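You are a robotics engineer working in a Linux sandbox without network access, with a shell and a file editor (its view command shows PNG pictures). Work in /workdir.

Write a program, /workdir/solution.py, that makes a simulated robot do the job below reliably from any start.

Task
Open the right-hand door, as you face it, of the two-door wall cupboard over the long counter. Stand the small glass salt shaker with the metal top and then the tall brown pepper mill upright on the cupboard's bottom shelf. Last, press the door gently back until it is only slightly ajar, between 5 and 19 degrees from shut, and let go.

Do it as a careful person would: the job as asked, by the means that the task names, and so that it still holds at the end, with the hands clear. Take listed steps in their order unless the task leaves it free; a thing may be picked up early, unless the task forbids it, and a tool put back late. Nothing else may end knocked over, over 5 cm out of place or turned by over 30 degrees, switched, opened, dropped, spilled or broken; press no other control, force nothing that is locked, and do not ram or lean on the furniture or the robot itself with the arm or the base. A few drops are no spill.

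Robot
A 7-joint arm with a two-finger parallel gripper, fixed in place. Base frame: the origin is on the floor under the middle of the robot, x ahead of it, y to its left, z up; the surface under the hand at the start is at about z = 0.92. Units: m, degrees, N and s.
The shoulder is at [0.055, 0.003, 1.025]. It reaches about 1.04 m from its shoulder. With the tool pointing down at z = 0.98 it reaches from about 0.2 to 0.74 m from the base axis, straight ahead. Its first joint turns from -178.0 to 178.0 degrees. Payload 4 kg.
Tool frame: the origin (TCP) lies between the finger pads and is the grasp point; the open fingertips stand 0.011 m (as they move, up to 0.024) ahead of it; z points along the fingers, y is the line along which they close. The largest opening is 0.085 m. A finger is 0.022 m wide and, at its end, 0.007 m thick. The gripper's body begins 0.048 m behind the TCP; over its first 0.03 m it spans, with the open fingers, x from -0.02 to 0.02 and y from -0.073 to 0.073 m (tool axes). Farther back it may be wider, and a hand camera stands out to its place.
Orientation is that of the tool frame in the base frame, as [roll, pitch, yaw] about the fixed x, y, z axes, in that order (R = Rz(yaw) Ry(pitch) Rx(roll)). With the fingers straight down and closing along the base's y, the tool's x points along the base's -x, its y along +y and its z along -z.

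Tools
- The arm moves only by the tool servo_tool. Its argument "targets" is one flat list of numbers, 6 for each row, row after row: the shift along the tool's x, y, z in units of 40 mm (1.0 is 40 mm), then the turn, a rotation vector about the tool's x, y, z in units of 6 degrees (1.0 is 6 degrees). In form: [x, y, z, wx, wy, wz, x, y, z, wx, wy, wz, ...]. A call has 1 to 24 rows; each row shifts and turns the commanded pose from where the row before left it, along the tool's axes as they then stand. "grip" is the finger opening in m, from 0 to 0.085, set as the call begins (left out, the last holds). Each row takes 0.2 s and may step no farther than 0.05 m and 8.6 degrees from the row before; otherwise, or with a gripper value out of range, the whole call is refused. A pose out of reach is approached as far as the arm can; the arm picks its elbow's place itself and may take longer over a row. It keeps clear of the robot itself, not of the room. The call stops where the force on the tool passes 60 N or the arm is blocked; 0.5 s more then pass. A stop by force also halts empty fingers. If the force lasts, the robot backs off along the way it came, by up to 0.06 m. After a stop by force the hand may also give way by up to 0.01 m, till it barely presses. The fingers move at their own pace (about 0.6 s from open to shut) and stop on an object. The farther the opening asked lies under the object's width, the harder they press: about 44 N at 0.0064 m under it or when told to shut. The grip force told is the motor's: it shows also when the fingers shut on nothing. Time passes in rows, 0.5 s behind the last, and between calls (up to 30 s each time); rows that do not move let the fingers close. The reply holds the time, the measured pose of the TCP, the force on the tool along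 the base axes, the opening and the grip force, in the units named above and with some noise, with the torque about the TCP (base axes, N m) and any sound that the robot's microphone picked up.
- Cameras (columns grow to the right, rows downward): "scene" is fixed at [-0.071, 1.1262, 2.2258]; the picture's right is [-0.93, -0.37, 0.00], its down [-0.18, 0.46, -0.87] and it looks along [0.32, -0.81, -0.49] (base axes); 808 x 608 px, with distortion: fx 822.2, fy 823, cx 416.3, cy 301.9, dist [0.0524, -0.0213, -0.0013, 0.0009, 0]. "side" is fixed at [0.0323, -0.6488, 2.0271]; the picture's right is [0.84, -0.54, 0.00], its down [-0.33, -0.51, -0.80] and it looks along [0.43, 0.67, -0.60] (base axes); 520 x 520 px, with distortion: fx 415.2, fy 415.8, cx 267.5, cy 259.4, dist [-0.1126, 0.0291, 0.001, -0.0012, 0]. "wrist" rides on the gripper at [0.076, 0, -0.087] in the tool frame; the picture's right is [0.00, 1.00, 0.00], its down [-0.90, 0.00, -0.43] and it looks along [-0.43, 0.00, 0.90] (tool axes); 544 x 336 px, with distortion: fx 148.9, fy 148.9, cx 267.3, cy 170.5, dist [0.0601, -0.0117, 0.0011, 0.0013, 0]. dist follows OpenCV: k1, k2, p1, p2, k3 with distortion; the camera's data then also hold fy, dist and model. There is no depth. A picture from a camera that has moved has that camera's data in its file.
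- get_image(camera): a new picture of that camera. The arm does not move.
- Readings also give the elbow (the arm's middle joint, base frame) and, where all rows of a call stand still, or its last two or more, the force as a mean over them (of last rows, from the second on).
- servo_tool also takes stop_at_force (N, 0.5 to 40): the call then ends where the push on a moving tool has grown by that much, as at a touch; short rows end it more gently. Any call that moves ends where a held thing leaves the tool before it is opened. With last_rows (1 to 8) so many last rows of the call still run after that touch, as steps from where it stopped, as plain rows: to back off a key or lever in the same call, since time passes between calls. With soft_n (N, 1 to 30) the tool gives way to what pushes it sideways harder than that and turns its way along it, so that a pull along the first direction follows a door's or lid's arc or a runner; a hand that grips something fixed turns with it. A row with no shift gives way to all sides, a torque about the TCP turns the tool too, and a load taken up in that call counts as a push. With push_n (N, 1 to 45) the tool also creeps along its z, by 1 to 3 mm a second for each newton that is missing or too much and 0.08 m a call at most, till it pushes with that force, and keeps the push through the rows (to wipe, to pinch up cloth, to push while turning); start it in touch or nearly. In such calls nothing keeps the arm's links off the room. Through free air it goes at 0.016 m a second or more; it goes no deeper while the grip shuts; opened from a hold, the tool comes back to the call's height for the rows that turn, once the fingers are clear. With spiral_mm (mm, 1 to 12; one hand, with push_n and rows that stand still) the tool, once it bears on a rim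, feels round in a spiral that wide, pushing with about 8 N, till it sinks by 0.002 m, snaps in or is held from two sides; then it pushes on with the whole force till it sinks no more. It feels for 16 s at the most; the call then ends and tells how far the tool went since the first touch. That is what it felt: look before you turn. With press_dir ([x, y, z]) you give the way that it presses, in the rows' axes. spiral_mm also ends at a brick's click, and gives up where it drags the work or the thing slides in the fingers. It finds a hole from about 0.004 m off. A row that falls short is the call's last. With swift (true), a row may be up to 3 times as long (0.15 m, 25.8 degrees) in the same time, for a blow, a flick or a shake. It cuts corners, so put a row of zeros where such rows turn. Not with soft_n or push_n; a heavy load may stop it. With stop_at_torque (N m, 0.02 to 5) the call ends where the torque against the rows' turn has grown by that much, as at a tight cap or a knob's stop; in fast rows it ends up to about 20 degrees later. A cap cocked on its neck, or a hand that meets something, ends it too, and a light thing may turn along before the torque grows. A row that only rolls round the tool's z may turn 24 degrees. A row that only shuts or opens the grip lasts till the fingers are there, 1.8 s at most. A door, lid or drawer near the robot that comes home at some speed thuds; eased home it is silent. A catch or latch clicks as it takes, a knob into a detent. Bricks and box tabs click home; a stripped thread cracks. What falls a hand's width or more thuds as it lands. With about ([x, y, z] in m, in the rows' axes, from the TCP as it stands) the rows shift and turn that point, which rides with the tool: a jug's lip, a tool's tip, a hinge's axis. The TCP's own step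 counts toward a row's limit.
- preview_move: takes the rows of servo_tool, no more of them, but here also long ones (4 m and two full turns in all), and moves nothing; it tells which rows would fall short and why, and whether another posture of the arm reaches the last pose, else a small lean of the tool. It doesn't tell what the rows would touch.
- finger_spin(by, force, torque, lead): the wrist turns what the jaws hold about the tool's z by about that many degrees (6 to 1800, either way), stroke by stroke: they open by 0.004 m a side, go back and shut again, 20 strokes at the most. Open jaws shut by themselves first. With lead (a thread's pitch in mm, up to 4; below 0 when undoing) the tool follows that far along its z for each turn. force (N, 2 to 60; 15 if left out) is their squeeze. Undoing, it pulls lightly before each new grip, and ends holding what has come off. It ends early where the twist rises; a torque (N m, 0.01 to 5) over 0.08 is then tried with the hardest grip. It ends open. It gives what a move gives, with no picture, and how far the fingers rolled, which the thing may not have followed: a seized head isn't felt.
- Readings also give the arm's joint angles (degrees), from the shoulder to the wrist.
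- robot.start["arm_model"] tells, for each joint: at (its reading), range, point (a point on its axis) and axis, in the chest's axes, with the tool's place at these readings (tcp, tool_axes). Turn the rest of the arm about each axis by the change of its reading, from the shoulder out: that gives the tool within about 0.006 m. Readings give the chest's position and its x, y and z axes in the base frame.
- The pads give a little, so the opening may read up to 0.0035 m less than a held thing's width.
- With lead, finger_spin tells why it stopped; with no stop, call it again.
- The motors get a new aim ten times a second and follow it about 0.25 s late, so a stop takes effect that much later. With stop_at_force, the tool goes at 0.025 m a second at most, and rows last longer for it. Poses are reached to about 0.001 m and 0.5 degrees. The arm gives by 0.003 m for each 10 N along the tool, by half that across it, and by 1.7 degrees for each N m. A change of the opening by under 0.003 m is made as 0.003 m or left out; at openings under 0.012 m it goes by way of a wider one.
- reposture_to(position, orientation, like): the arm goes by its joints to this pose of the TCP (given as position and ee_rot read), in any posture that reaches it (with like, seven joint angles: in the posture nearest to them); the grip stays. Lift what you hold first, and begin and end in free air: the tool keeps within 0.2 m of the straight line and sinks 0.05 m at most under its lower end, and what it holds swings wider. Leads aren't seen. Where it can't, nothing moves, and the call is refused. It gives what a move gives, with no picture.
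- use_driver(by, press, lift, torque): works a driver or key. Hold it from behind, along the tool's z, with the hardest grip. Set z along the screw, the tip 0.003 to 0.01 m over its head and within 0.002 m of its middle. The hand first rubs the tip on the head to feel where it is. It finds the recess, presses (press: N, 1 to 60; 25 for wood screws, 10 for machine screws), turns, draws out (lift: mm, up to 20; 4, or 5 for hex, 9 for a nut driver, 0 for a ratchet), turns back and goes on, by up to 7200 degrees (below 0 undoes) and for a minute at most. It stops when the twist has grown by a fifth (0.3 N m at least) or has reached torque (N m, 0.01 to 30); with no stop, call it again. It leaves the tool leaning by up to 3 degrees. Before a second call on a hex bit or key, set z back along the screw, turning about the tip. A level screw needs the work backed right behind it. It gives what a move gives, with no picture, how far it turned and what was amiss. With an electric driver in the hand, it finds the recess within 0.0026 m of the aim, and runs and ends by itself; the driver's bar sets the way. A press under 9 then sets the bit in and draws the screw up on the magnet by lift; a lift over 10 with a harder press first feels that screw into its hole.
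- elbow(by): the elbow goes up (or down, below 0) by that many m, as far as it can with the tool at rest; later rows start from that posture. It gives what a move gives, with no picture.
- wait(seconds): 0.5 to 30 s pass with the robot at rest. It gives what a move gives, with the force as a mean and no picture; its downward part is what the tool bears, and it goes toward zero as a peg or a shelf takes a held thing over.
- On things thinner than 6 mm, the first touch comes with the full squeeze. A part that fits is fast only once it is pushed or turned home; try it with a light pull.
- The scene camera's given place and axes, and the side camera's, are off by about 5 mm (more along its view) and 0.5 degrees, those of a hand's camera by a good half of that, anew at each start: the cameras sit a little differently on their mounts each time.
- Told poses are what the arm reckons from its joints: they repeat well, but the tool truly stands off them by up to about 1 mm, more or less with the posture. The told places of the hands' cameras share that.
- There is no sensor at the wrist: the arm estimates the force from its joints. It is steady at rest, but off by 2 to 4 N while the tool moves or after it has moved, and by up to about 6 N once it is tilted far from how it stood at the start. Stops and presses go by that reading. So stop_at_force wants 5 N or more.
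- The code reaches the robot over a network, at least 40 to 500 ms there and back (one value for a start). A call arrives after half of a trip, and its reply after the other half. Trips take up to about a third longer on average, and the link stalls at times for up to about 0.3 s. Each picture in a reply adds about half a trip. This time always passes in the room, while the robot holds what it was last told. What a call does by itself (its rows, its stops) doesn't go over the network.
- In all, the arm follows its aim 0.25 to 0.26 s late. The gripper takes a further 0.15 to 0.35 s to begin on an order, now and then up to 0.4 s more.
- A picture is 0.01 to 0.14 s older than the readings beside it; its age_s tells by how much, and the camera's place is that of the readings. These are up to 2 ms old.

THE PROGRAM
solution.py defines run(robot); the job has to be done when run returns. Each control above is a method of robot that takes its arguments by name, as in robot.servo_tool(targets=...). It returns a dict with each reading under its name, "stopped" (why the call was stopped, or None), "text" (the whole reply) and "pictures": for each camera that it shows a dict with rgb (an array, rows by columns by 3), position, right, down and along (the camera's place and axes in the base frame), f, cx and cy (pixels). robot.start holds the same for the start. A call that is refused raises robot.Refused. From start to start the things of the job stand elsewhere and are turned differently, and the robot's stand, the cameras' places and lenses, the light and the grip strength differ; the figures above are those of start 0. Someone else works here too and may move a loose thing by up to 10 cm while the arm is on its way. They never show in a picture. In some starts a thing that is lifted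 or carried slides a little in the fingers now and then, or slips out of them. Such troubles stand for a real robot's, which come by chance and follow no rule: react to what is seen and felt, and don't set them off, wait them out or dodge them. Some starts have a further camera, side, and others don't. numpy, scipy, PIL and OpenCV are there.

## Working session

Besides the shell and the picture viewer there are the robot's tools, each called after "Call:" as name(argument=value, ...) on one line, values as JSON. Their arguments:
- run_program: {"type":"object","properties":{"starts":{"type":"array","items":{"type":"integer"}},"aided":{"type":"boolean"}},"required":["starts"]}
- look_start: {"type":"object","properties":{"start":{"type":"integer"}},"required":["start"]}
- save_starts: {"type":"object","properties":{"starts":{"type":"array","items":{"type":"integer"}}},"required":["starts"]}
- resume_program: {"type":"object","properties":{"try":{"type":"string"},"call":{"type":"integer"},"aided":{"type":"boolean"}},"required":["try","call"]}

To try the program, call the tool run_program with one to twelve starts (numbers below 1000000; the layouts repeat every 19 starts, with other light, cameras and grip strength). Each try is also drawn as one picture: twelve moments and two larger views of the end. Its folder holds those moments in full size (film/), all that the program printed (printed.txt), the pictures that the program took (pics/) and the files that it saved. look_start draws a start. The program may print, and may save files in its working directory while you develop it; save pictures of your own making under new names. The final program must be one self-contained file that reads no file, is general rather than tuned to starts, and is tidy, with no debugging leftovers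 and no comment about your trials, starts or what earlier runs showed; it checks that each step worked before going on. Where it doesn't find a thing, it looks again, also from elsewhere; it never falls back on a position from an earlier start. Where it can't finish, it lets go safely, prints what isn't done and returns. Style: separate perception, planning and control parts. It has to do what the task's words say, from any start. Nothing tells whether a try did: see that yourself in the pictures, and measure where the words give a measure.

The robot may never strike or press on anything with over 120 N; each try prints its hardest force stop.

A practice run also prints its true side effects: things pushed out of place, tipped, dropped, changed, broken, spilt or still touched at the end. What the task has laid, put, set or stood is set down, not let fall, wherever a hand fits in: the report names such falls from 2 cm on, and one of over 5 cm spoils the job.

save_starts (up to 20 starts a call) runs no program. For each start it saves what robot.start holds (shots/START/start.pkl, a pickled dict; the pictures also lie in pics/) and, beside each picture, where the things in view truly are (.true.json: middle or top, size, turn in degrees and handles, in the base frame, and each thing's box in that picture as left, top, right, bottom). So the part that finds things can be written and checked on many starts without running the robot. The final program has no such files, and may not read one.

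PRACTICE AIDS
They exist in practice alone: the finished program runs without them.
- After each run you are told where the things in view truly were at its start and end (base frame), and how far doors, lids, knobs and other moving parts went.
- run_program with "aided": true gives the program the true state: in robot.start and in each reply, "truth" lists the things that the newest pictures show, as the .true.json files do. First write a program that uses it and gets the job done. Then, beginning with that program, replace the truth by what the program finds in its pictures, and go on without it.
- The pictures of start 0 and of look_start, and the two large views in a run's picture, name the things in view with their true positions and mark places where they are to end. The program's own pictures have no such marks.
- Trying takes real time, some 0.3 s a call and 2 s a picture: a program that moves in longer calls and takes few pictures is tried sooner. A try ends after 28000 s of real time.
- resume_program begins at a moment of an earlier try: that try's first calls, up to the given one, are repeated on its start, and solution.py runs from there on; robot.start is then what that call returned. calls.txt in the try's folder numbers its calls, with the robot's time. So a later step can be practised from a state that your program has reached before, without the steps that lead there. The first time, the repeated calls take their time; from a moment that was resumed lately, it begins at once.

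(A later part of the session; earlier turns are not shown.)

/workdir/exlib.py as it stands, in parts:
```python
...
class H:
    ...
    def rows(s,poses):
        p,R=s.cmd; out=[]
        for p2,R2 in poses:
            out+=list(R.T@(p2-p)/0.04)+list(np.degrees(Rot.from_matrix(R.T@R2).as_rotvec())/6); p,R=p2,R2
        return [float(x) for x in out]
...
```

Call:
run_program(starts=[158,159,160,161,162,163,164,165,166,167,168,169])

```text
start 158: the program ran to its end; ended at 227 s after 83 calls; force stops 0; side effects: none; picture: runs/028_start158/film.png
truly, at the start (base frame, m): right pantry cupboard door middle [0.727, 0.101, 1.818], turned to 0.0 degrees (shut 0.0, open 108.0); salt shaker middle [0.307, 0.052, 0.964], turned 99.0 degrees; pepper mill middle [0.401, -0.083, 1.01], turned -67.0 degrees; kitchen scale tare button middle [0.591, 0.187, 0.939], slid to -0.0 (shut 0.0, open 0.002); stoneware mixing bowl middle [0.69, 0.0, 0.977], turned -90.0 degrees; kitchen scale middle [0.675, 0.245, 0.929], turned -88.0 degrees; trivet middle [0.65, -0.25, 0.929], turned -82.0 degrees; dial middle [0.825, -0.18, 0.968], turned to 0.0 degrees (shut 0.0, open 355.0)
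truly, at the end (base frame, m): right pantry cupboard door middle [0.685, 0.098, 1.818], turned to 11.9 degrees (shut 0.0, open 108.0); salt shaker middle [0.777, 0.208, 1.522], turned 27.0 degrees; pepper mill middle [0.819, 0.068, 1.568], turned -111.0 degrees
truly, parts that move: right pantry cupboard door turns from 0 (shut) to 108 (open) degrees: 0 at the start, 0 to 99.8 on the way, 11.9 at the end; kitchen scale tare button slides from 0 (shut) to 2 (open) mm: -0 at the start, -0 to -0 on the way, -0 at the end; dial turns from 0 (shut) to 355 (open) degrees: 0 at the start, 0 to 0 on the way, 0 at the end; left pantry cupboard door turns from 0 (shut) to 108 (open) degrees: 0 at the start, 0 to 0 on the way, 0 at the end
Done: both are on the shelf and the door is ajar.

start 159: the program ran to its end; ended at 301 s after 108 calls; force stops 0; side effects: none; picture: runs/028_start159/film.png
truly, at the start (base frame, m): right pantry cupboard door middle [0.627, -0.199, 1.818], turned to 0.0 degrees (shut 0.0, open 108.0); salt shaker middle [0.287, 0.058, 0.964], turned 111.0 degrees; pepper mill middle [0.4, -0.36, 1.01], turned 150.0 degrees; kitchen scale tare button middle [0.491, -0.113, 0.939], slid to -0.0 (shut 0.0, open 0.002); kitchen scale middle [0.575, -0.055, 0.929], turned -88.0 degrees; stoneware mixing bowl middle [0.59, -0.3, 0.977], turned -90.0 degrees; serving spoon middle [0.61, 0.078, 0.931], turned 2.0 degrees; pepper top middle [0.522, 0.178, 0.944], turned -90.0 degrees; hollowed pepper middle [0.63, 0.185, 0.961], turned -53.0 degrees; lid middle [0.868, -0.117, 1.014], turned -86.0 degrees; lid middle [0.88, -0.057, 1.014], turned -98.0 degrees; lid middle [0.88, -0.182, 1.014], turned -74.0 degrees; spice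 jar middle [0.868, -0.117, 0.97], turned -86.0 degrees; lid middle [0.86, -0.277, 1.051], turned -98.0 degrees; lid middle [0.865, 0.05, 1.201], turned -80.0 degrees; olive oil bottle middle [0.865, 0.05, 1.064], turned -80.0 degrees
truly, at the end (base frame, m): right pantry cupboard door middle [0.585, -0.202, 1.818], turned to 11.9 degrees (shut 0.0, open 108.0); salt shaker middle [0.716, -0.087, 1.522], turned 27.0 degrees; bottom pantry cupboard shelf top [0.79, 0.0, 1.478], turned -90.0 degrees; pepper mill middle [0.717, -0.199, 1.568], turned 144.0 degrees
truly, parts that move: right pantry cupboard door turns from 0 (shut) to 108 (open) degrees: 0 at the start, 0 to 86.9 on the way, 11.9 at the end; kitchen scale tare button slides from 0 (shut) to 2 (open) mm: -0 at the start, -0 to -0 on the way, -0 at the end; dial turns from 0 (shut) to 355 (open) degrees: 0 at the start, 0 to 0 on the way, 0 at the end; left pantry cupboard door turns from 0 (shut) to 108 (open) degrees: 0 at the start, 0 to 0 on the way, 0 at the end; top prep unit drawer slides from 0 (shut) to 595 (open) mm: 0 at the start, 0 to 0 on the way, 0 at the end; second prep unit drawer slides from 0 (shut) to 595 (open) mm: 0 at the start, 0 to 0 on the way, 0 at the end
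Trouble: the pepper mill has slid too far in the fingers.
Done: both are on the shelf and the door is ajar.

start 160: the program ran to its end; ended at 243 s after 81 calls; force stops 0; side effects: none; picture: runs/028_start160/film.png
truly, at the start (base frame, m): right pantry cupboard door middle [0.627, 0.001, 1.818], turned to 0.0 degrees (shut 0.0, open 108.0); salt shaker middle [0.394, 0.115, 0.964], turned 3.0 degrees; pepper mill middle [0.333, -0.189, 1.01], turned -86.0 degrees; kitchen scale tare button middle [0.491, 0.087, 0.939], slid to -0.0 (shut 0.0, open 0.002); stoneware mixing bowl middle [0.59, -0.1, 0.977], turned -90.0 degrees; kitchen scale middle [0.575, 0.145, 0.929], turned -88.0 degrees; pepper top middle [0.522, 0.378, 0.944], turned -90.0 degrees; serving spoon middle [0.61, 0.278, 0.931], turned 2.0 degrees
truly, at the end (base frame, m): right pantry cupboard door middle [0.585, -0.002, 1.818], turned to 12.2 degrees (shut 0.0, open 108.0); salt shaker middle [0.717, 0.123, 1.522], turned 75.0 degrees; pepper mill middle [0.72, 0.027, 1.568], turned -112.0 degrees
truly, parts that move: right pantry cupboard door turns from 0 (shut) to 108 (open) degrees: 0 at the start, 0 to 99.9 on the way, 12.2 at the end; kitchen scale tare button slides from 0 (shut) to 2 (open) mm: -0 at the start, -0 to -0 on the way, -0 at the end; left pantry cupboard door turns from 0 (shut) to 108 (open) degrees: 0 at the start, 0 to 0 on the way, 0 at the end; dial turns from 0 (shut) to 355 (open) degrees: 0 at the start, 0 to 0 on the way, 0 at the end
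Done: both are on the shelf and the door is ajar.

start 161: the program ran to its end; ended at 208 s after 75 calls; force stops 0; side effects: none; picture: runs/028_start161/film.png
truly, at the start (base frame, m): right pantry cupboard door middle [0.677, -0.349, 1.818], turned to 0.0 degrees (shut 0.0, open 108.0); salt shaker middle [0.261, -0.421, 0.964], turned -141.0 degrees; pepper mill middle [0.395, -0.614, 1.01], turned -150.0 degrees; pepper top middle [0.572, 0.028, 0.944], turned -90.0 degrees; hollowed pepper middle [0.615, 0.135, 0.964], turned -90.0 degrees; kitchen scale tare button middle [0.541, -0.263, 0.939], slid to -0.0 (shut 0.0, open 0.002); hollowed pepper middle [0.68, 0.035, 0.961], turned -53.0 degrees; kitchen scale middle [0.625, -0.205, 0.929], turned -88.0 degrees; serving spoon middle [0.66, -0.072, 0.931], turned 2.0 degrees; baking sheet middle [0.728, 0.132, 0.932], turned -90.0 degrees; hollowed pepper middle [0.76, 0.14, 0.963], turned -16.0 degrees
truly, at the end (base frame, m): right pantry cupboard door middle [0.637, -0.352, 1.818], turned to 11.5 degrees (shut 0.0, open 108.0); pepper mill middle [0.737, -0.353, 1.568], turned -139.0 degrees
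truly, parts that move: right pantry cupboard door turns from 0 (shut) to 108 (open) degrees: 0 at the start, 0 to 80.6 on the way, 11.5 at the end; kitchen scale tare button slides from 0 (shut) to 2 (open) mm: -0 at the start, -0 to -0 on the way, -0 at the end; left pantry cupboard door turns from 0 (shut) to 108 (open) degrees: 0 at the start, 0 to 0 on the way, 0 at the end; dial turns from 0 (shut) to 355 (open) degrees: 0 at the start, 0 to 0 on the way, 0 at the end
Done: both are on the shelf and the door is ajar.

start 162: the program ran to its end; ended at 217 s after 79 calls; force stops 0; side effects: none; picture: runs/028_start162/film.png
truly, at the start (base frame, m): right pantry cupboard door middle [0.627, 0.101, 1.818], turned to 0.0 degrees (shut 0.0, open 108.0); salt shaker middle [0.372, 0.252, 0.964], turned 20.0 degrees; pepper mill middle [0.293, 0.014, 1.01], turned 4.0 degrees; stoneware mixing bowl middle [0.59, 0.0, 0.977], turned -90.0 degrees; trivet middle [0.55, -0.25, 0.929], turned -82.0 degrees; dial middle [0.725, -0.18, 0.968], turned to 0.0 degrees (shut 0.0, open 355.0); kitchen timer middle [0.725, -0.18, 0.937], turned -105.0 degrees; kitchen scale tare button middle [0.491, 0.187, 0.939], slid to -0.0 (shut 0.0, open 0.002); lid middle [0.86, 0.0, 1.051], turned -98.0 degrees; measuring jug middle [0.55, -0.45, 0.992], turned -104.0 degrees; kitchen scale middle [0.575, 0.245, 0.929], turned -88.0 degrees; fragrant rice box middle [0.87, -0.14, 1.005], turned -85.0 degrees; tomato puree carton middle [0.86, 0.0, 0.986], turned -98.0 degrees; lid middle [0.88, 0.095, 1.014], turned -74.0 degrees
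truly, at the end (base frame, m): right pantry cupboard door middle [0.585, 0.098, 1.818], turned to 12.0 degrees (shut 0.0, open 108.0); salt shaker middle [0.709, 0.218, 1.522], turned -47.0 degrees; pepper mill middle [0.711, 0.125, 1.568], turned -53.0 degrees
truly, parts that move: right pantry cupboard door turns from 0 (shut) to 108 (open) degrees: 0 at the start, 0 to 99.9 on the way, 12 at the end; dial turns from 0 (shut) to 355 (open) degrees: 0 at the start, 0 to 0 on the way, 0 at the end; kitchen scale tare button slides from 0 (shut) to 2 (open) mm: -0 at the start, -0 to -0 on the way, -0 at the end; left pantry cupboard door turns from 0 (shut) to 108 (open) degrees: 0 at the start, 0 to 0 on the way, 0 at the end; top prep unit drawer slides from 0 (shut) to 595 (open) mm: 0 at the start, 0 to 0 on the way, 0 at the end; second prep unit drawer slides from 0 (shut) to 595 (open) mm: 0 at the start, 0 to 0 on the way, 0 at the end
Done: both are on the shelf and the door is ajar.

start 163: the program ran to its end; ended at 226 s after 79 calls; force stops 0; side effects: none; picture: runs/028_start163/film.png
truly, at the start (base frame, m): right pantry cupboard door middle [0.627, 0.001, 1.818], turned to 0.0 degrees (shut 0.0, open 108.0); salt shaker middle [0.339, 0.338, 0.964], turned -89.0 degrees; pepper mill middle [0.36, 0.129, 1.01], turned 163.0 degrees; kitchen scale tare button middle [0.491, 0.087, 0.939], slid to -0.0 (shut 0.0, open 0.002); kitchen scale middle [0.575, 0.145, 0.929], turned -88.0 degrees; stoneware mixing bowl middle [0.59, -0.1, 0.977], turned -90.0 degrees; serving spoon middle [0.61, 0.278, 0.931], turned 2.0 degrees; pepper top middle [0.522, 0.378, 0.944], turned -90.0 degrees; hollowed pepper middle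 [0.63, 0.385, 0.961], turned -53.0 degrees; lid middle [0.868, 0.095, 1.014], turned -86.0 degrees; lid middle [0.88, 0.155, 1.014], turned -98.0 degrees; lid middle [0.86, -0.065, 1.051], turned -98.0 degrees; lid middle [0.88, 0.03, 1.014], turned -74.0 degrees; lid middle [0.865, 0.25, 1.201], turned -80.0 degrees; spice jar middle [0.868, 0.095, 0.97], turned -86.0 degrees; olive oil bottle middle [0.865, 0.25, 1.064], turned -80.0 degrees
truly, at the end (base frame, m): right pantry cupboard door middle [0.592, -0.001, 1.818], turned to 10.0 degrees (shut 0.0, open 108.0); pepper mill middle [0.719, -0.005, 1.568], turned 72.0 degrees
truly, parts that move: right pantry cupboard door turns from 0 (shut) to 108 (open) degrees: 0 at the start, 0 to 100.8 on the way, 10 at the end; kitchen scale tare button slides from 0 (shut) to 2 (open) mm: -0 at the start, -0 to -0 on the way, -0 at the end; left pantry cupboard door turns from 0 (shut) to 108 (open) degrees: 0 at the start, 0 to 0 on the way, 0 at the end; dial turns from 0 (shut) to 355 (open) degrees: 0 at the start, 0 to 0 on the way, 0 at the end; top prep unit drawer slides from 0 (shut) to 595 (open) mm: 0 at the start, 0 to 0 on the way, 0 at the end; second prep unit drawer slides from 0 (shut) to 595 (open) mm: 0 at the start, 0 to 0 on the way, 0 at the end; oven dial turns from 0 (shut) to 260 (open) degrees: 0 at the start, 0 to 0 on the way, 0 at the end
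Done: both are on the shelf and the door is ajar.

start 164: the program ran to its end; ended at 224 s after 77 calls; force stops 0; side effects: none; picture: runs/028_start164/film.png
truly, at the start (base frame, m): right pantry cupboard door middle [0.727, 0.301, 1.818], turned to 0.0 degrees (shut 0.0, open 108.0); salt shaker middle [0.34, 0.475, 0.964], turned -1.0 degrees; pepper mill middle [0.516, 0.249, 1.01], turned 160.0 degrees; trivet middle [0.65, -0.05, 0.929], turned -82.0 degrees; stoneware mixing bowl middle [0.69, 0.2, 0.977], turned -90.0 degrees; measuring jug middle [0.65, -0.25, 0.992], turned -104.0 degrees
truly, at the end (base frame, m): right pantry cupboard door middle [0.689, 0.299, 1.818], turned to 10.7 degrees (shut 0.0, open 108.0); salt shaker middle [0.782, 0.318, 1.522], turned 14.0 degrees; pepper mill middle [0.791, 0.224, 1.568], turned -169.0 degrees
truly, parts that move: right pantry cupboard door turns from 0 (shut) to 108 (open) degrees: 0 at the start, 0 to 100.7 on the way, 10.7 at the end; dial turns from 0 (shut) to 355 (open) degrees: 0 at the start, 0 to 0 on the way, 0 at the end; kitchen scale tare button slides from 0 (shut) to 2 (open) mm: -0 at the start, -0 to -0 on the way, -0 at the end; left pantry cupboard door turns from 0 (shut) to 108 (open) degrees: 0 at the start, 0 to 0 on the way, 0 at the end; top prep unit drawer slides from 0 (shut) to 595 (open) mm: 0 at the start, 0 to 0 on the way, 0 at the end
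Done: both are on the shelf and the door is ajar.

start 165: the program ran to its end; ended at 219 s after 77 calls; force stops 0; side effects: none; picture: runs/028_start165/film.png
truly, at the start (base frame, m): right pantry cupboard door middle [0.655, 0.302, 1.818], turned to 0.0 degrees (shut 0.0, open 108.0); salt shaker middle [0.56, 0.074, 0.964], turned -63.0 degrees; pepper mill middle [0.397, -0.028, 1.01], turned -140.0 degrees; kitchen scale tare button middle [0.498, 0.267, 0.939], slid to -0.0 (shut 0.0, open 0.002); stoneware mixing bowl middle [0.7, 0.205, 0.977], turned -45.0 degrees
truly, at the end (base frame, m): right pantry cupboard door middle [0.628, 0.273, 1.818], turned to 11.4 degrees (shut 0.0, open 108.0); pepper mill middle [0.723, 0.361, 1.568], turned -180.0 degrees
truly, parts that move: right pantry cupboard door turns from 0 (shut) to 108 (open) degrees: 0 at the start, 0 to 88.2 on the way, 11.4 at the end; kitchen scale tare button slides from 0 (shut) to 2 (open) mm: -0 at the start, -0 to -0 on the way, -0 at the end; left pantry cupboard door turns from 0 (shut) to 108 (open) degrees: 0 at the start, 0 to 0 on the way, 0 at the end; dial turns from 0 (shut) to 355 (open) degrees: 0 at the start, 0 to 0 on the way, 0 at the end
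Done: both are on the shelf and the door is ajar.

start 166: the program ran to its end; ended at 251 s after 82 calls; force stops 0; side effects: none; picture: runs/028_start166/film.png
truly, at the start (base frame, m): right pantry cupboard door middle [0.627, 0.001, 1.818], turned to 0.0 degrees (shut 0.0, open 108.0); salt shaker middle [0.223, -0.01, 0.964], turned 97.0 degrees; pepper mill middle [0.265, -0.131, 1.01], turned 5.0 degrees; kitchen scale tare button middle [0.491, 0.087, 0.939], slid to -0.0 (shut 0.0, open 0.002); stoneware mixing bowl middle [0.59, -0.1, 0.977], turned -90.0 degrees; kitchen scale middle [0.575, 0.145, 0.929], turned -88.0 degrees; trivet middle [0.55, -0.35, 0.929], turned -82.0 degrees; serving spoon middle [0.61, 0.278, 0.931], turned 2.0 degrees; pepper top middle [0.522, 0.378, 0.944], turned -90.0 degrees
truly, at the end (base frame, m): right pantry cupboard door middle [0.586, -0.002, 1.818], turned to 11.7 degrees (shut 0.0, open 108.0); salt shaker middle [0.681, 0.07, 1.522], turned 175.0 degrees; bottom pantry cupboard shelf top [0.79, 0.2, 1.478], turned -90.0 degrees; pepper mill middle [0.717, -0.033, 1.568], turned -34.0 degrees
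truly, parts that move: right pantry cupboard door turns from 0 (shut) to 108 (open) degrees: 0 at the start, 0 to 99.8 on the way, 11.7 at the end; kitchen scale tare button slides from 0 (shut) to 2 (open) mm: -0 at the start, -0 to -0 on the way, -0 at the end; dial turns from 0 (shut) to 355 (open) degrees: 0 at the start, 0 to 0 on the way, 0 at the end; left pantry cupboard door turns from 0 (shut) to 108 (open) degrees: 0 at the start, 0 to 0 on the way, 0 at the end
Done: both are on the shelf and the door is ajar.

start 167: the program ran to its end; ended at 218 s after 80 calls; force stops 0; side effects: none; picture: runs/028_start167/film.png
truly, at the start (base frame, m): right pantry cupboard door middle [0.677, 0.051, 1.818], turned to 0.0 degrees (shut 0.0, open 108.0); salt shaker middle [0.327, 0.204, 0.964], turned 171.0 degrees; pepper mill middle [0.323, -0.091, 1.01], turned -108.0 degrees; kitchen scale tare button middle [0.541, 0.137, 0.939], slid to -0.0 (shut 0.0, open 0.002); stoneware mixing bowl middle [0.64, -0.05, 0.977], turned -90.0 degrees; kitchen scale middle [0.625, 0.195, 0.929], turned -88.0 degrees; serving spoon middle [0.66, 0.328, 0.931], turned 2.0 degrees; pepper top middle [0.572, 0.428, 0.944], turned -90.0 degrees; trivet middle [0.6, -0.3, 0.929], turned -82.0 degrees; hollowed pepper middle [0.68, 0.435, 0.961], turned -53.0 degrees; lid middle [0.918, 0.092, 1.014], turned -86.0 degrees; dial middle [0.775, -0.23, 0.968], turned to 0.0 degrees (shut 0.0, open 355.0); lid middle [0.91, -0.068, 1.051], turned -98.0 degrees
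truly, at the end (base frame, m): right pantry cupboard door middle [0.64, 0.049, 1.818], turned to 10.5 degrees (shut 0.0, open 108.0); salt shaker middle [0.74, 0.166, 1.522], turned 63.0 degrees; pepper mill middle [0.79, 0.054, 1.568], turned -159.0 degrees
truly, parts that move: right pantry cupboard door turns from 0 (shut) to 108 (open) degrees: 0 at the start, 0 to 100.7 on the way, 10.5 at the end; kitchen scale tare button slides from 0 (shut) to 2 (open) mm: -0 at the start, -0 to -0 on the way, -0 at the end; dial turns from 0 (shut) to 355 (open) degrees: 0 at the start, 0 to 0 on the way, 0 at the end; left pantry cupboard door turns from 0 (shut) to 108 (open) degrees: 0 at the start, 0 to 0 on the way, 0 at the end
Done: both are on the shelf and the door is ajar.

start 168: the program ran to its end; ended at 335 s after 107 calls; force stops 0; side effects: none; picture: runs/028_start168/film.png
truly, at the start (base frame, m): right pantry cupboard door middle [0.577, 0.151, 1.818], turned to 0.0 degrees (shut 0.0, open 108.0); salt shaker middle [0.239, -0.065, 0.964], turned 172.0 degrees; pepper mill middle [0.187, -0.137, 1.01], turned 91.0 degrees; stoneware mixing bowl middle [0.54, 0.05, 0.977], turned -90.0 degrees; trivet middle [0.5, -0.2, 0.929], turned -82.0 degrees; kitchen scale tare button middle [0.441, 0.237, 0.939], slid to -0.0 (shut 0.0, open 0.002); dial middle [0.675, -0.13, 0.968], turned to 0.0 degrees (shut 0.0, open 355.0); kitchen timer middle [0.675, -0.13, 0.937], turned -105.0 degrees; measuring jug middle [0.5, -0.4, 0.992], turned -104.0 degrees; lid middle [0.767, -0.06, 1.051], turned -98.0 degrees; tomato puree carton middle [0.767, -0.06, 0.986], turned -98.0 degrees; kitchen scale middle [0.525, 0.295,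 0.929], turned -88.0 degrees; lid middle [0.787, 0.035, 1.014], turned -74.0 degrees; lid middle [0.775, 0.1, 1.014], turned -86.0 degrees
truly, at the end (base frame, m): right pantry cupboard door middle [0.536, 0.148, 1.818], turned to 11.8 degrees (shut 0.0, open 108.0); pepper mill middle [0.67, 0.118, 1.568], turned 48.0 degrees
truly, parts that move: right pantry cupboard door turns from 0 (shut) to 108 (open) degrees: 0 at the start, 0 to 99.9 on the way, 11.8 at the end; kitchen scale tare button slides from 0 (shut) to 2 (open) mm: -0 at the start, -0 to -0 on the way, -0 at the end; dial turns from 0 (shut) to 355 (open) degrees: 0 at the start, 0 to 0 on the way, 0 at the end; left pantry cupboard door turns from 0 (shut) to 108 (open) degrees: 0 at the start, 0 to 0 on the way, 0 at the end; second prep unit drawer slides from 0 (shut) to 595 (open) mm: 0 at the start, 0 to 0 on the way, 0 at the end
Done: both are on the shelf and the door is ajar.

start 169: the program ran to its end; ended at 214 s after 78 calls; force stops 0; side effects: none; picture: runs/028_start169/film.png
truly, at the start (base frame, m): right pantry cupboard door middle [0.627, -0.099, 1.818], turned to 0.0 degrees (shut 0.0, open 108.0); salt shaker middle [0.298, -0.245, 0.964], turned -106.0 degrees; pepper mill middle [0.3, -0.489, 1.01], turned 58.0 degrees; kitchen scale tare button middle [0.491, -0.013, 0.939], slid to -0.0 (shut 0.0, open 0.002); stoneware mixing bowl middle [0.59, -0.2, 0.977], turned -90.0 degrees; kitchen scale middle [0.575, 0.045, 0.929], turned -88.0 degrees; serving spoon middle [0.61, 0.178, 0.931], turned 2.0 degrees; lid middle [0.88, -0.135, 1.014], turned -98.0 degrees; lid middle [0.868, -0.195, 1.014], turned -86.0 degrees; dial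 middle [0.725, -0.38, 0.968], turned to 0.0 degrees (shut 0.0, open 355.0); trivet middle [0.55, -0.45, 0.929], turned -82.0 degrees; pepper top middle [0.522, 0.278, 0.944], turned -90.0 degrees; kitchen timer middle [0.725, -0.38, 0.937], turned -105.0 degrees; spice jar middle [0.88, -0.135, 0.97], turned -98.0 degrees; spice jar middle [0.868, -0.195, 0.97], turned -86.0 degrees; hollowed pepper middle [0.63, 0.285, 0.961], turned -53.0 degrees
truly, at the end (base frame, m): right pantry cupboard door middle [0.587, -0.101, 1.818], turned to 11.5 degrees (shut 0.0, open 108.0); pepper mill middle [0.72, -0.087, 1.568], turned 84.0 degrees
truly, parts that move: right pantry cupboard door turns from 0 (shut) to 108 (open) degrees: 0 at the start, 0 to 91.3 on the way, 11.5 at the end; kitchen scale tare button slides from 0 (shut) to 2 (open) mm: -0 at the start, -0 to -0 on the way, -0 at the end; dial turns from 0 (shut) to 355 (open) degrees: 0 at the start, 0 to 0 on the way, 0 at the end; left pantry cupboard door turns from 0 (shut) to 108 (open) degrees: 0 at the start, 0 to 0 on the way, 0 at the end
Done: both are on the shelf and the door is ajar.
```

```bash
cd /workdir && for s in 161 163 165 168 169; do echo $s; ls runs/028_start$s/pics | grep "wrist.png" | tr '\n' ' '; echo; done; ls runs/028_start161 runs/028_start161/film; tail -22 runs/028_start161/calls.txt | cut -c1-120
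```

```text
161
000_wrist.png 006_wrist.png 022_wrist.png 026_wrist.png 032_wrist.png 038_wrist.png 046_wrist.png 055_wrist.png 057_wrist.png 062_wrist.png 066_wrist.png 074_wrist.png 082_wrist.png 096_wrist.png 
163
000_wrist.png 006_wrist.png 020_wrist.png 024_wrist.png 037_wrist.png 042_wrist.png 050_wrist.png 060_wrist.png 062_wrist.png 068_wrist.png 072_wrist.png 080_wrist.png 089_wrist.png 100_wrist.png 
165
000_wrist.png 008_wrist.png 025_wrist.png 029_wrist.png 035_wrist.png 040_wrist.png 048_wrist.png 056_wrist.png 059_wrist.png 064_wrist.png 068_wrist.png 076_wrist.png 085_wrist.png 101_wrist.png 
168
000_wrist.png 006_wrist.png 023_wrist.png 027_wrist.png 035_wrist.png 040_wrist.png 049_wrist.png 063_wrist.png 068_wrist.png 072_wrist.png 080_wrist.png 089_wrist.png 091_wrist.png 100_wrist.png 104_wrist.png 112_wrist.png 120_wrist.png 133_wrist.png 
169
000_wrist.png 008_wrist.png 024_wrist.png 028_wrist.png 035_wrist.png 040_wrist.png 048_wrist.png 058_wrist.png 060_wrist.png 066_wrist.png 070_wrist.png 078_wrist.png 087_wrist.png 099_wrist.png 
runs/028_start161:
calls.txt
film
film.png
pics
printed.txt
solution.py

runs/028_start161/film:
00_0s.png
01_18s.png
02_41s.png
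03_51s.png
04_70s.png
05_83s.png
06_107s.png
07_115s.png
08_136s.png
09_156s.png
10_191s.png
11_208s.png
54 138.1 s servo_tool
55 141.5 s servo_tool
56 144.5 s servo_tool
57 149.2 s servo_tool
58 149.3 s get_image
59 156.1 s servo_tool
60 157.2 s wait
61 160.3 s servo_tool
62 162.0 s servo_tool
63 166.6 s servo_tool
64 166.7 s get_image
65 168.9 s servo_tool
66 175.2 s servo_tool
67 179.2 s servo_tool
68 181.4 s servo_tool
69 183.7 s servo_tool
70 191.0 s servo_tool
71 197.1 s servo_tool
72 203.0 s servo_tool
73 204.8 s servo_tool
74 207.4 s servo_tool
75 207.4 s get_image
```

```bash
cd /workdir && cat > endv.py <<'E'
import sys,glob,cv2,numpy as np
b=sys.argv[1]; rows=[]
for s in sys.argv[2:]:
    f=sorted(glob.glob(f'runs/{b}_start{s}/pics/*_wrist.png'))
    ims=[cv2.imread(x) for x in f[-2:]]
    im=cv2.resize(ims[0][20:260,100:444],None,fx=1.5,fy=1.5,interpolation=cv2.INTER_CUBIC)
    cv2.putText(im,s,(5,25),0,0.9,(0,255,255),2)
    rows.append(im)
while len(rows)%3: rows.append(np.zeros_like(rows[0]))
cv2.imwrite('endv.png',np.vstack([np.hstack(rows[k:k+3]) for k in range(0,len(rows),3)]))
E
python endv.py 028 161 163 165 168 169 159
```

```text
(no output)
```

View /workdir/endv.png

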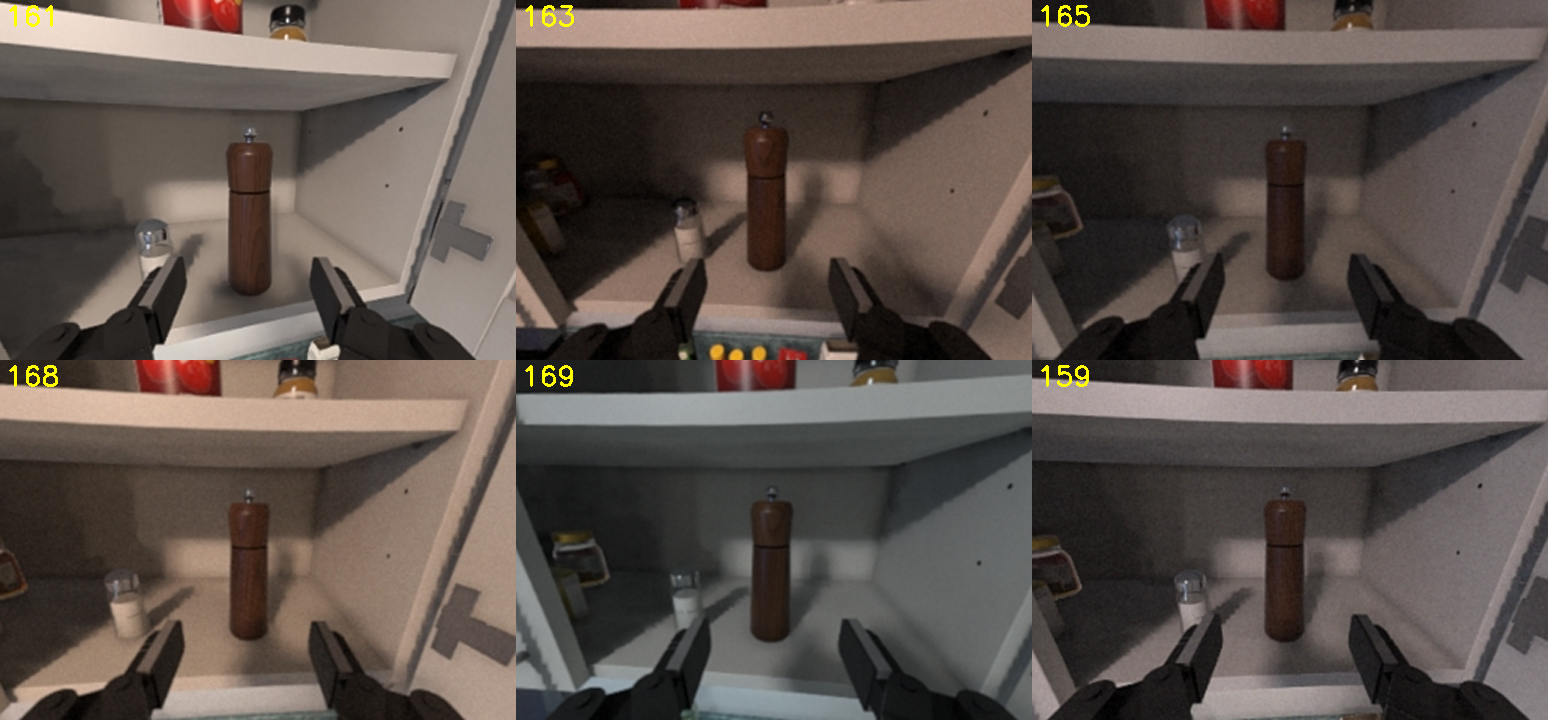

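Call:
run_program(starts=[3,174])

```text
start 3: the simulator could not run this start; take another

start 174: the simulator could not run this start; take another
```

View /workdir/runs/028_start168/film.png

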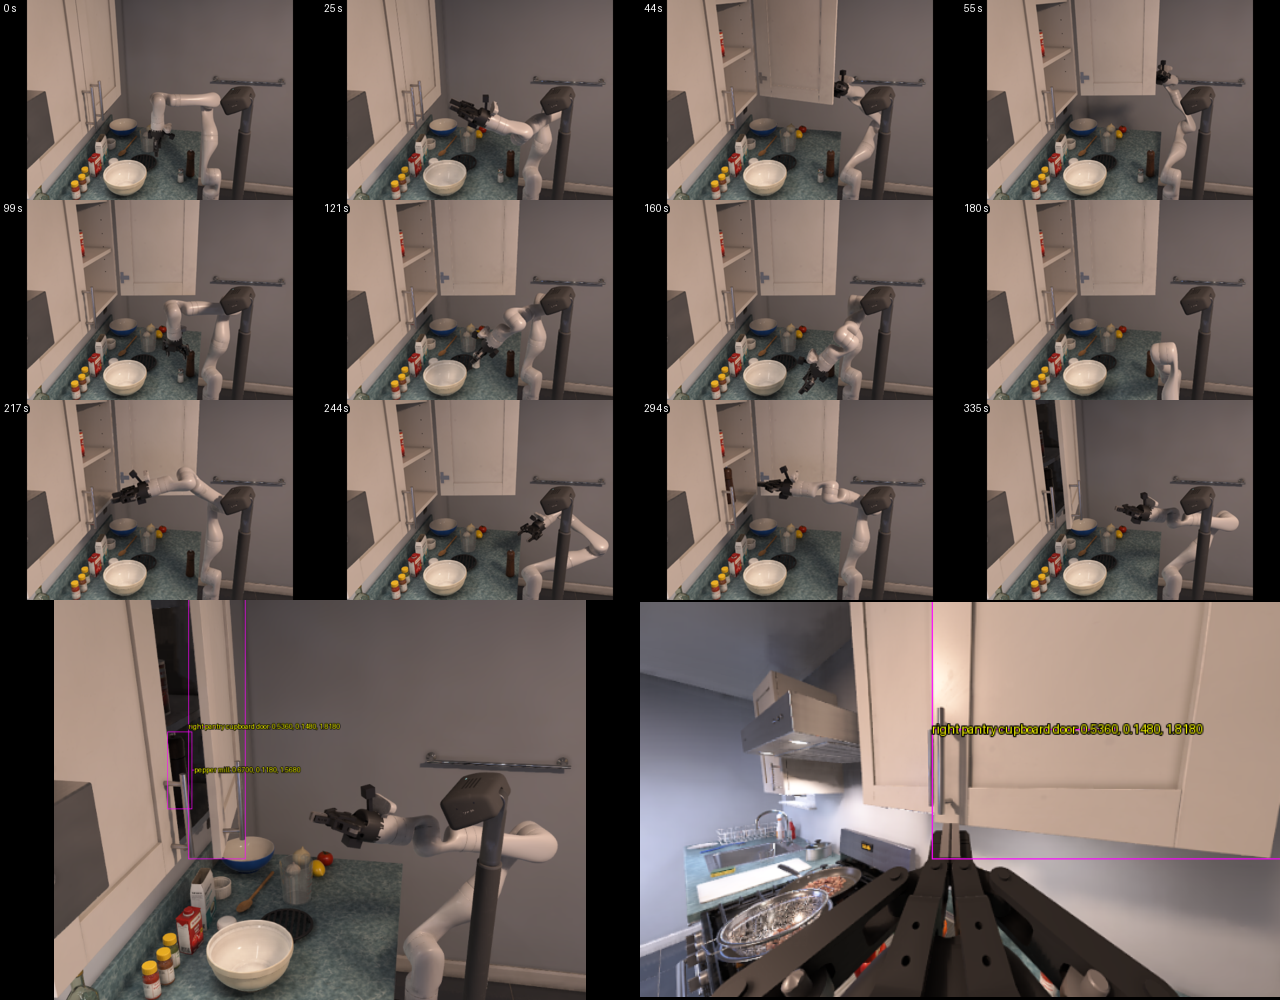

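```bash
cd /workdir && md5sum solution.py final_v1.py runs/028_start169/solution.py && cat runs/028_start*/printed.txt | sort | uniq -c
```

```text
e7f25ebd5bed504f189fecbcfe06fa60  solution.py
e7f25ebd5bed504f189fecbcfe06fa60  final_v1.py
e7f25ebd5bed504f189fecbcfe06fa60  runs/028_start169/solution.py
     12 Done: both are on the shelf and the door is ajar.
      1 Trouble: the pepper mill has slid too far in the fingers.
```

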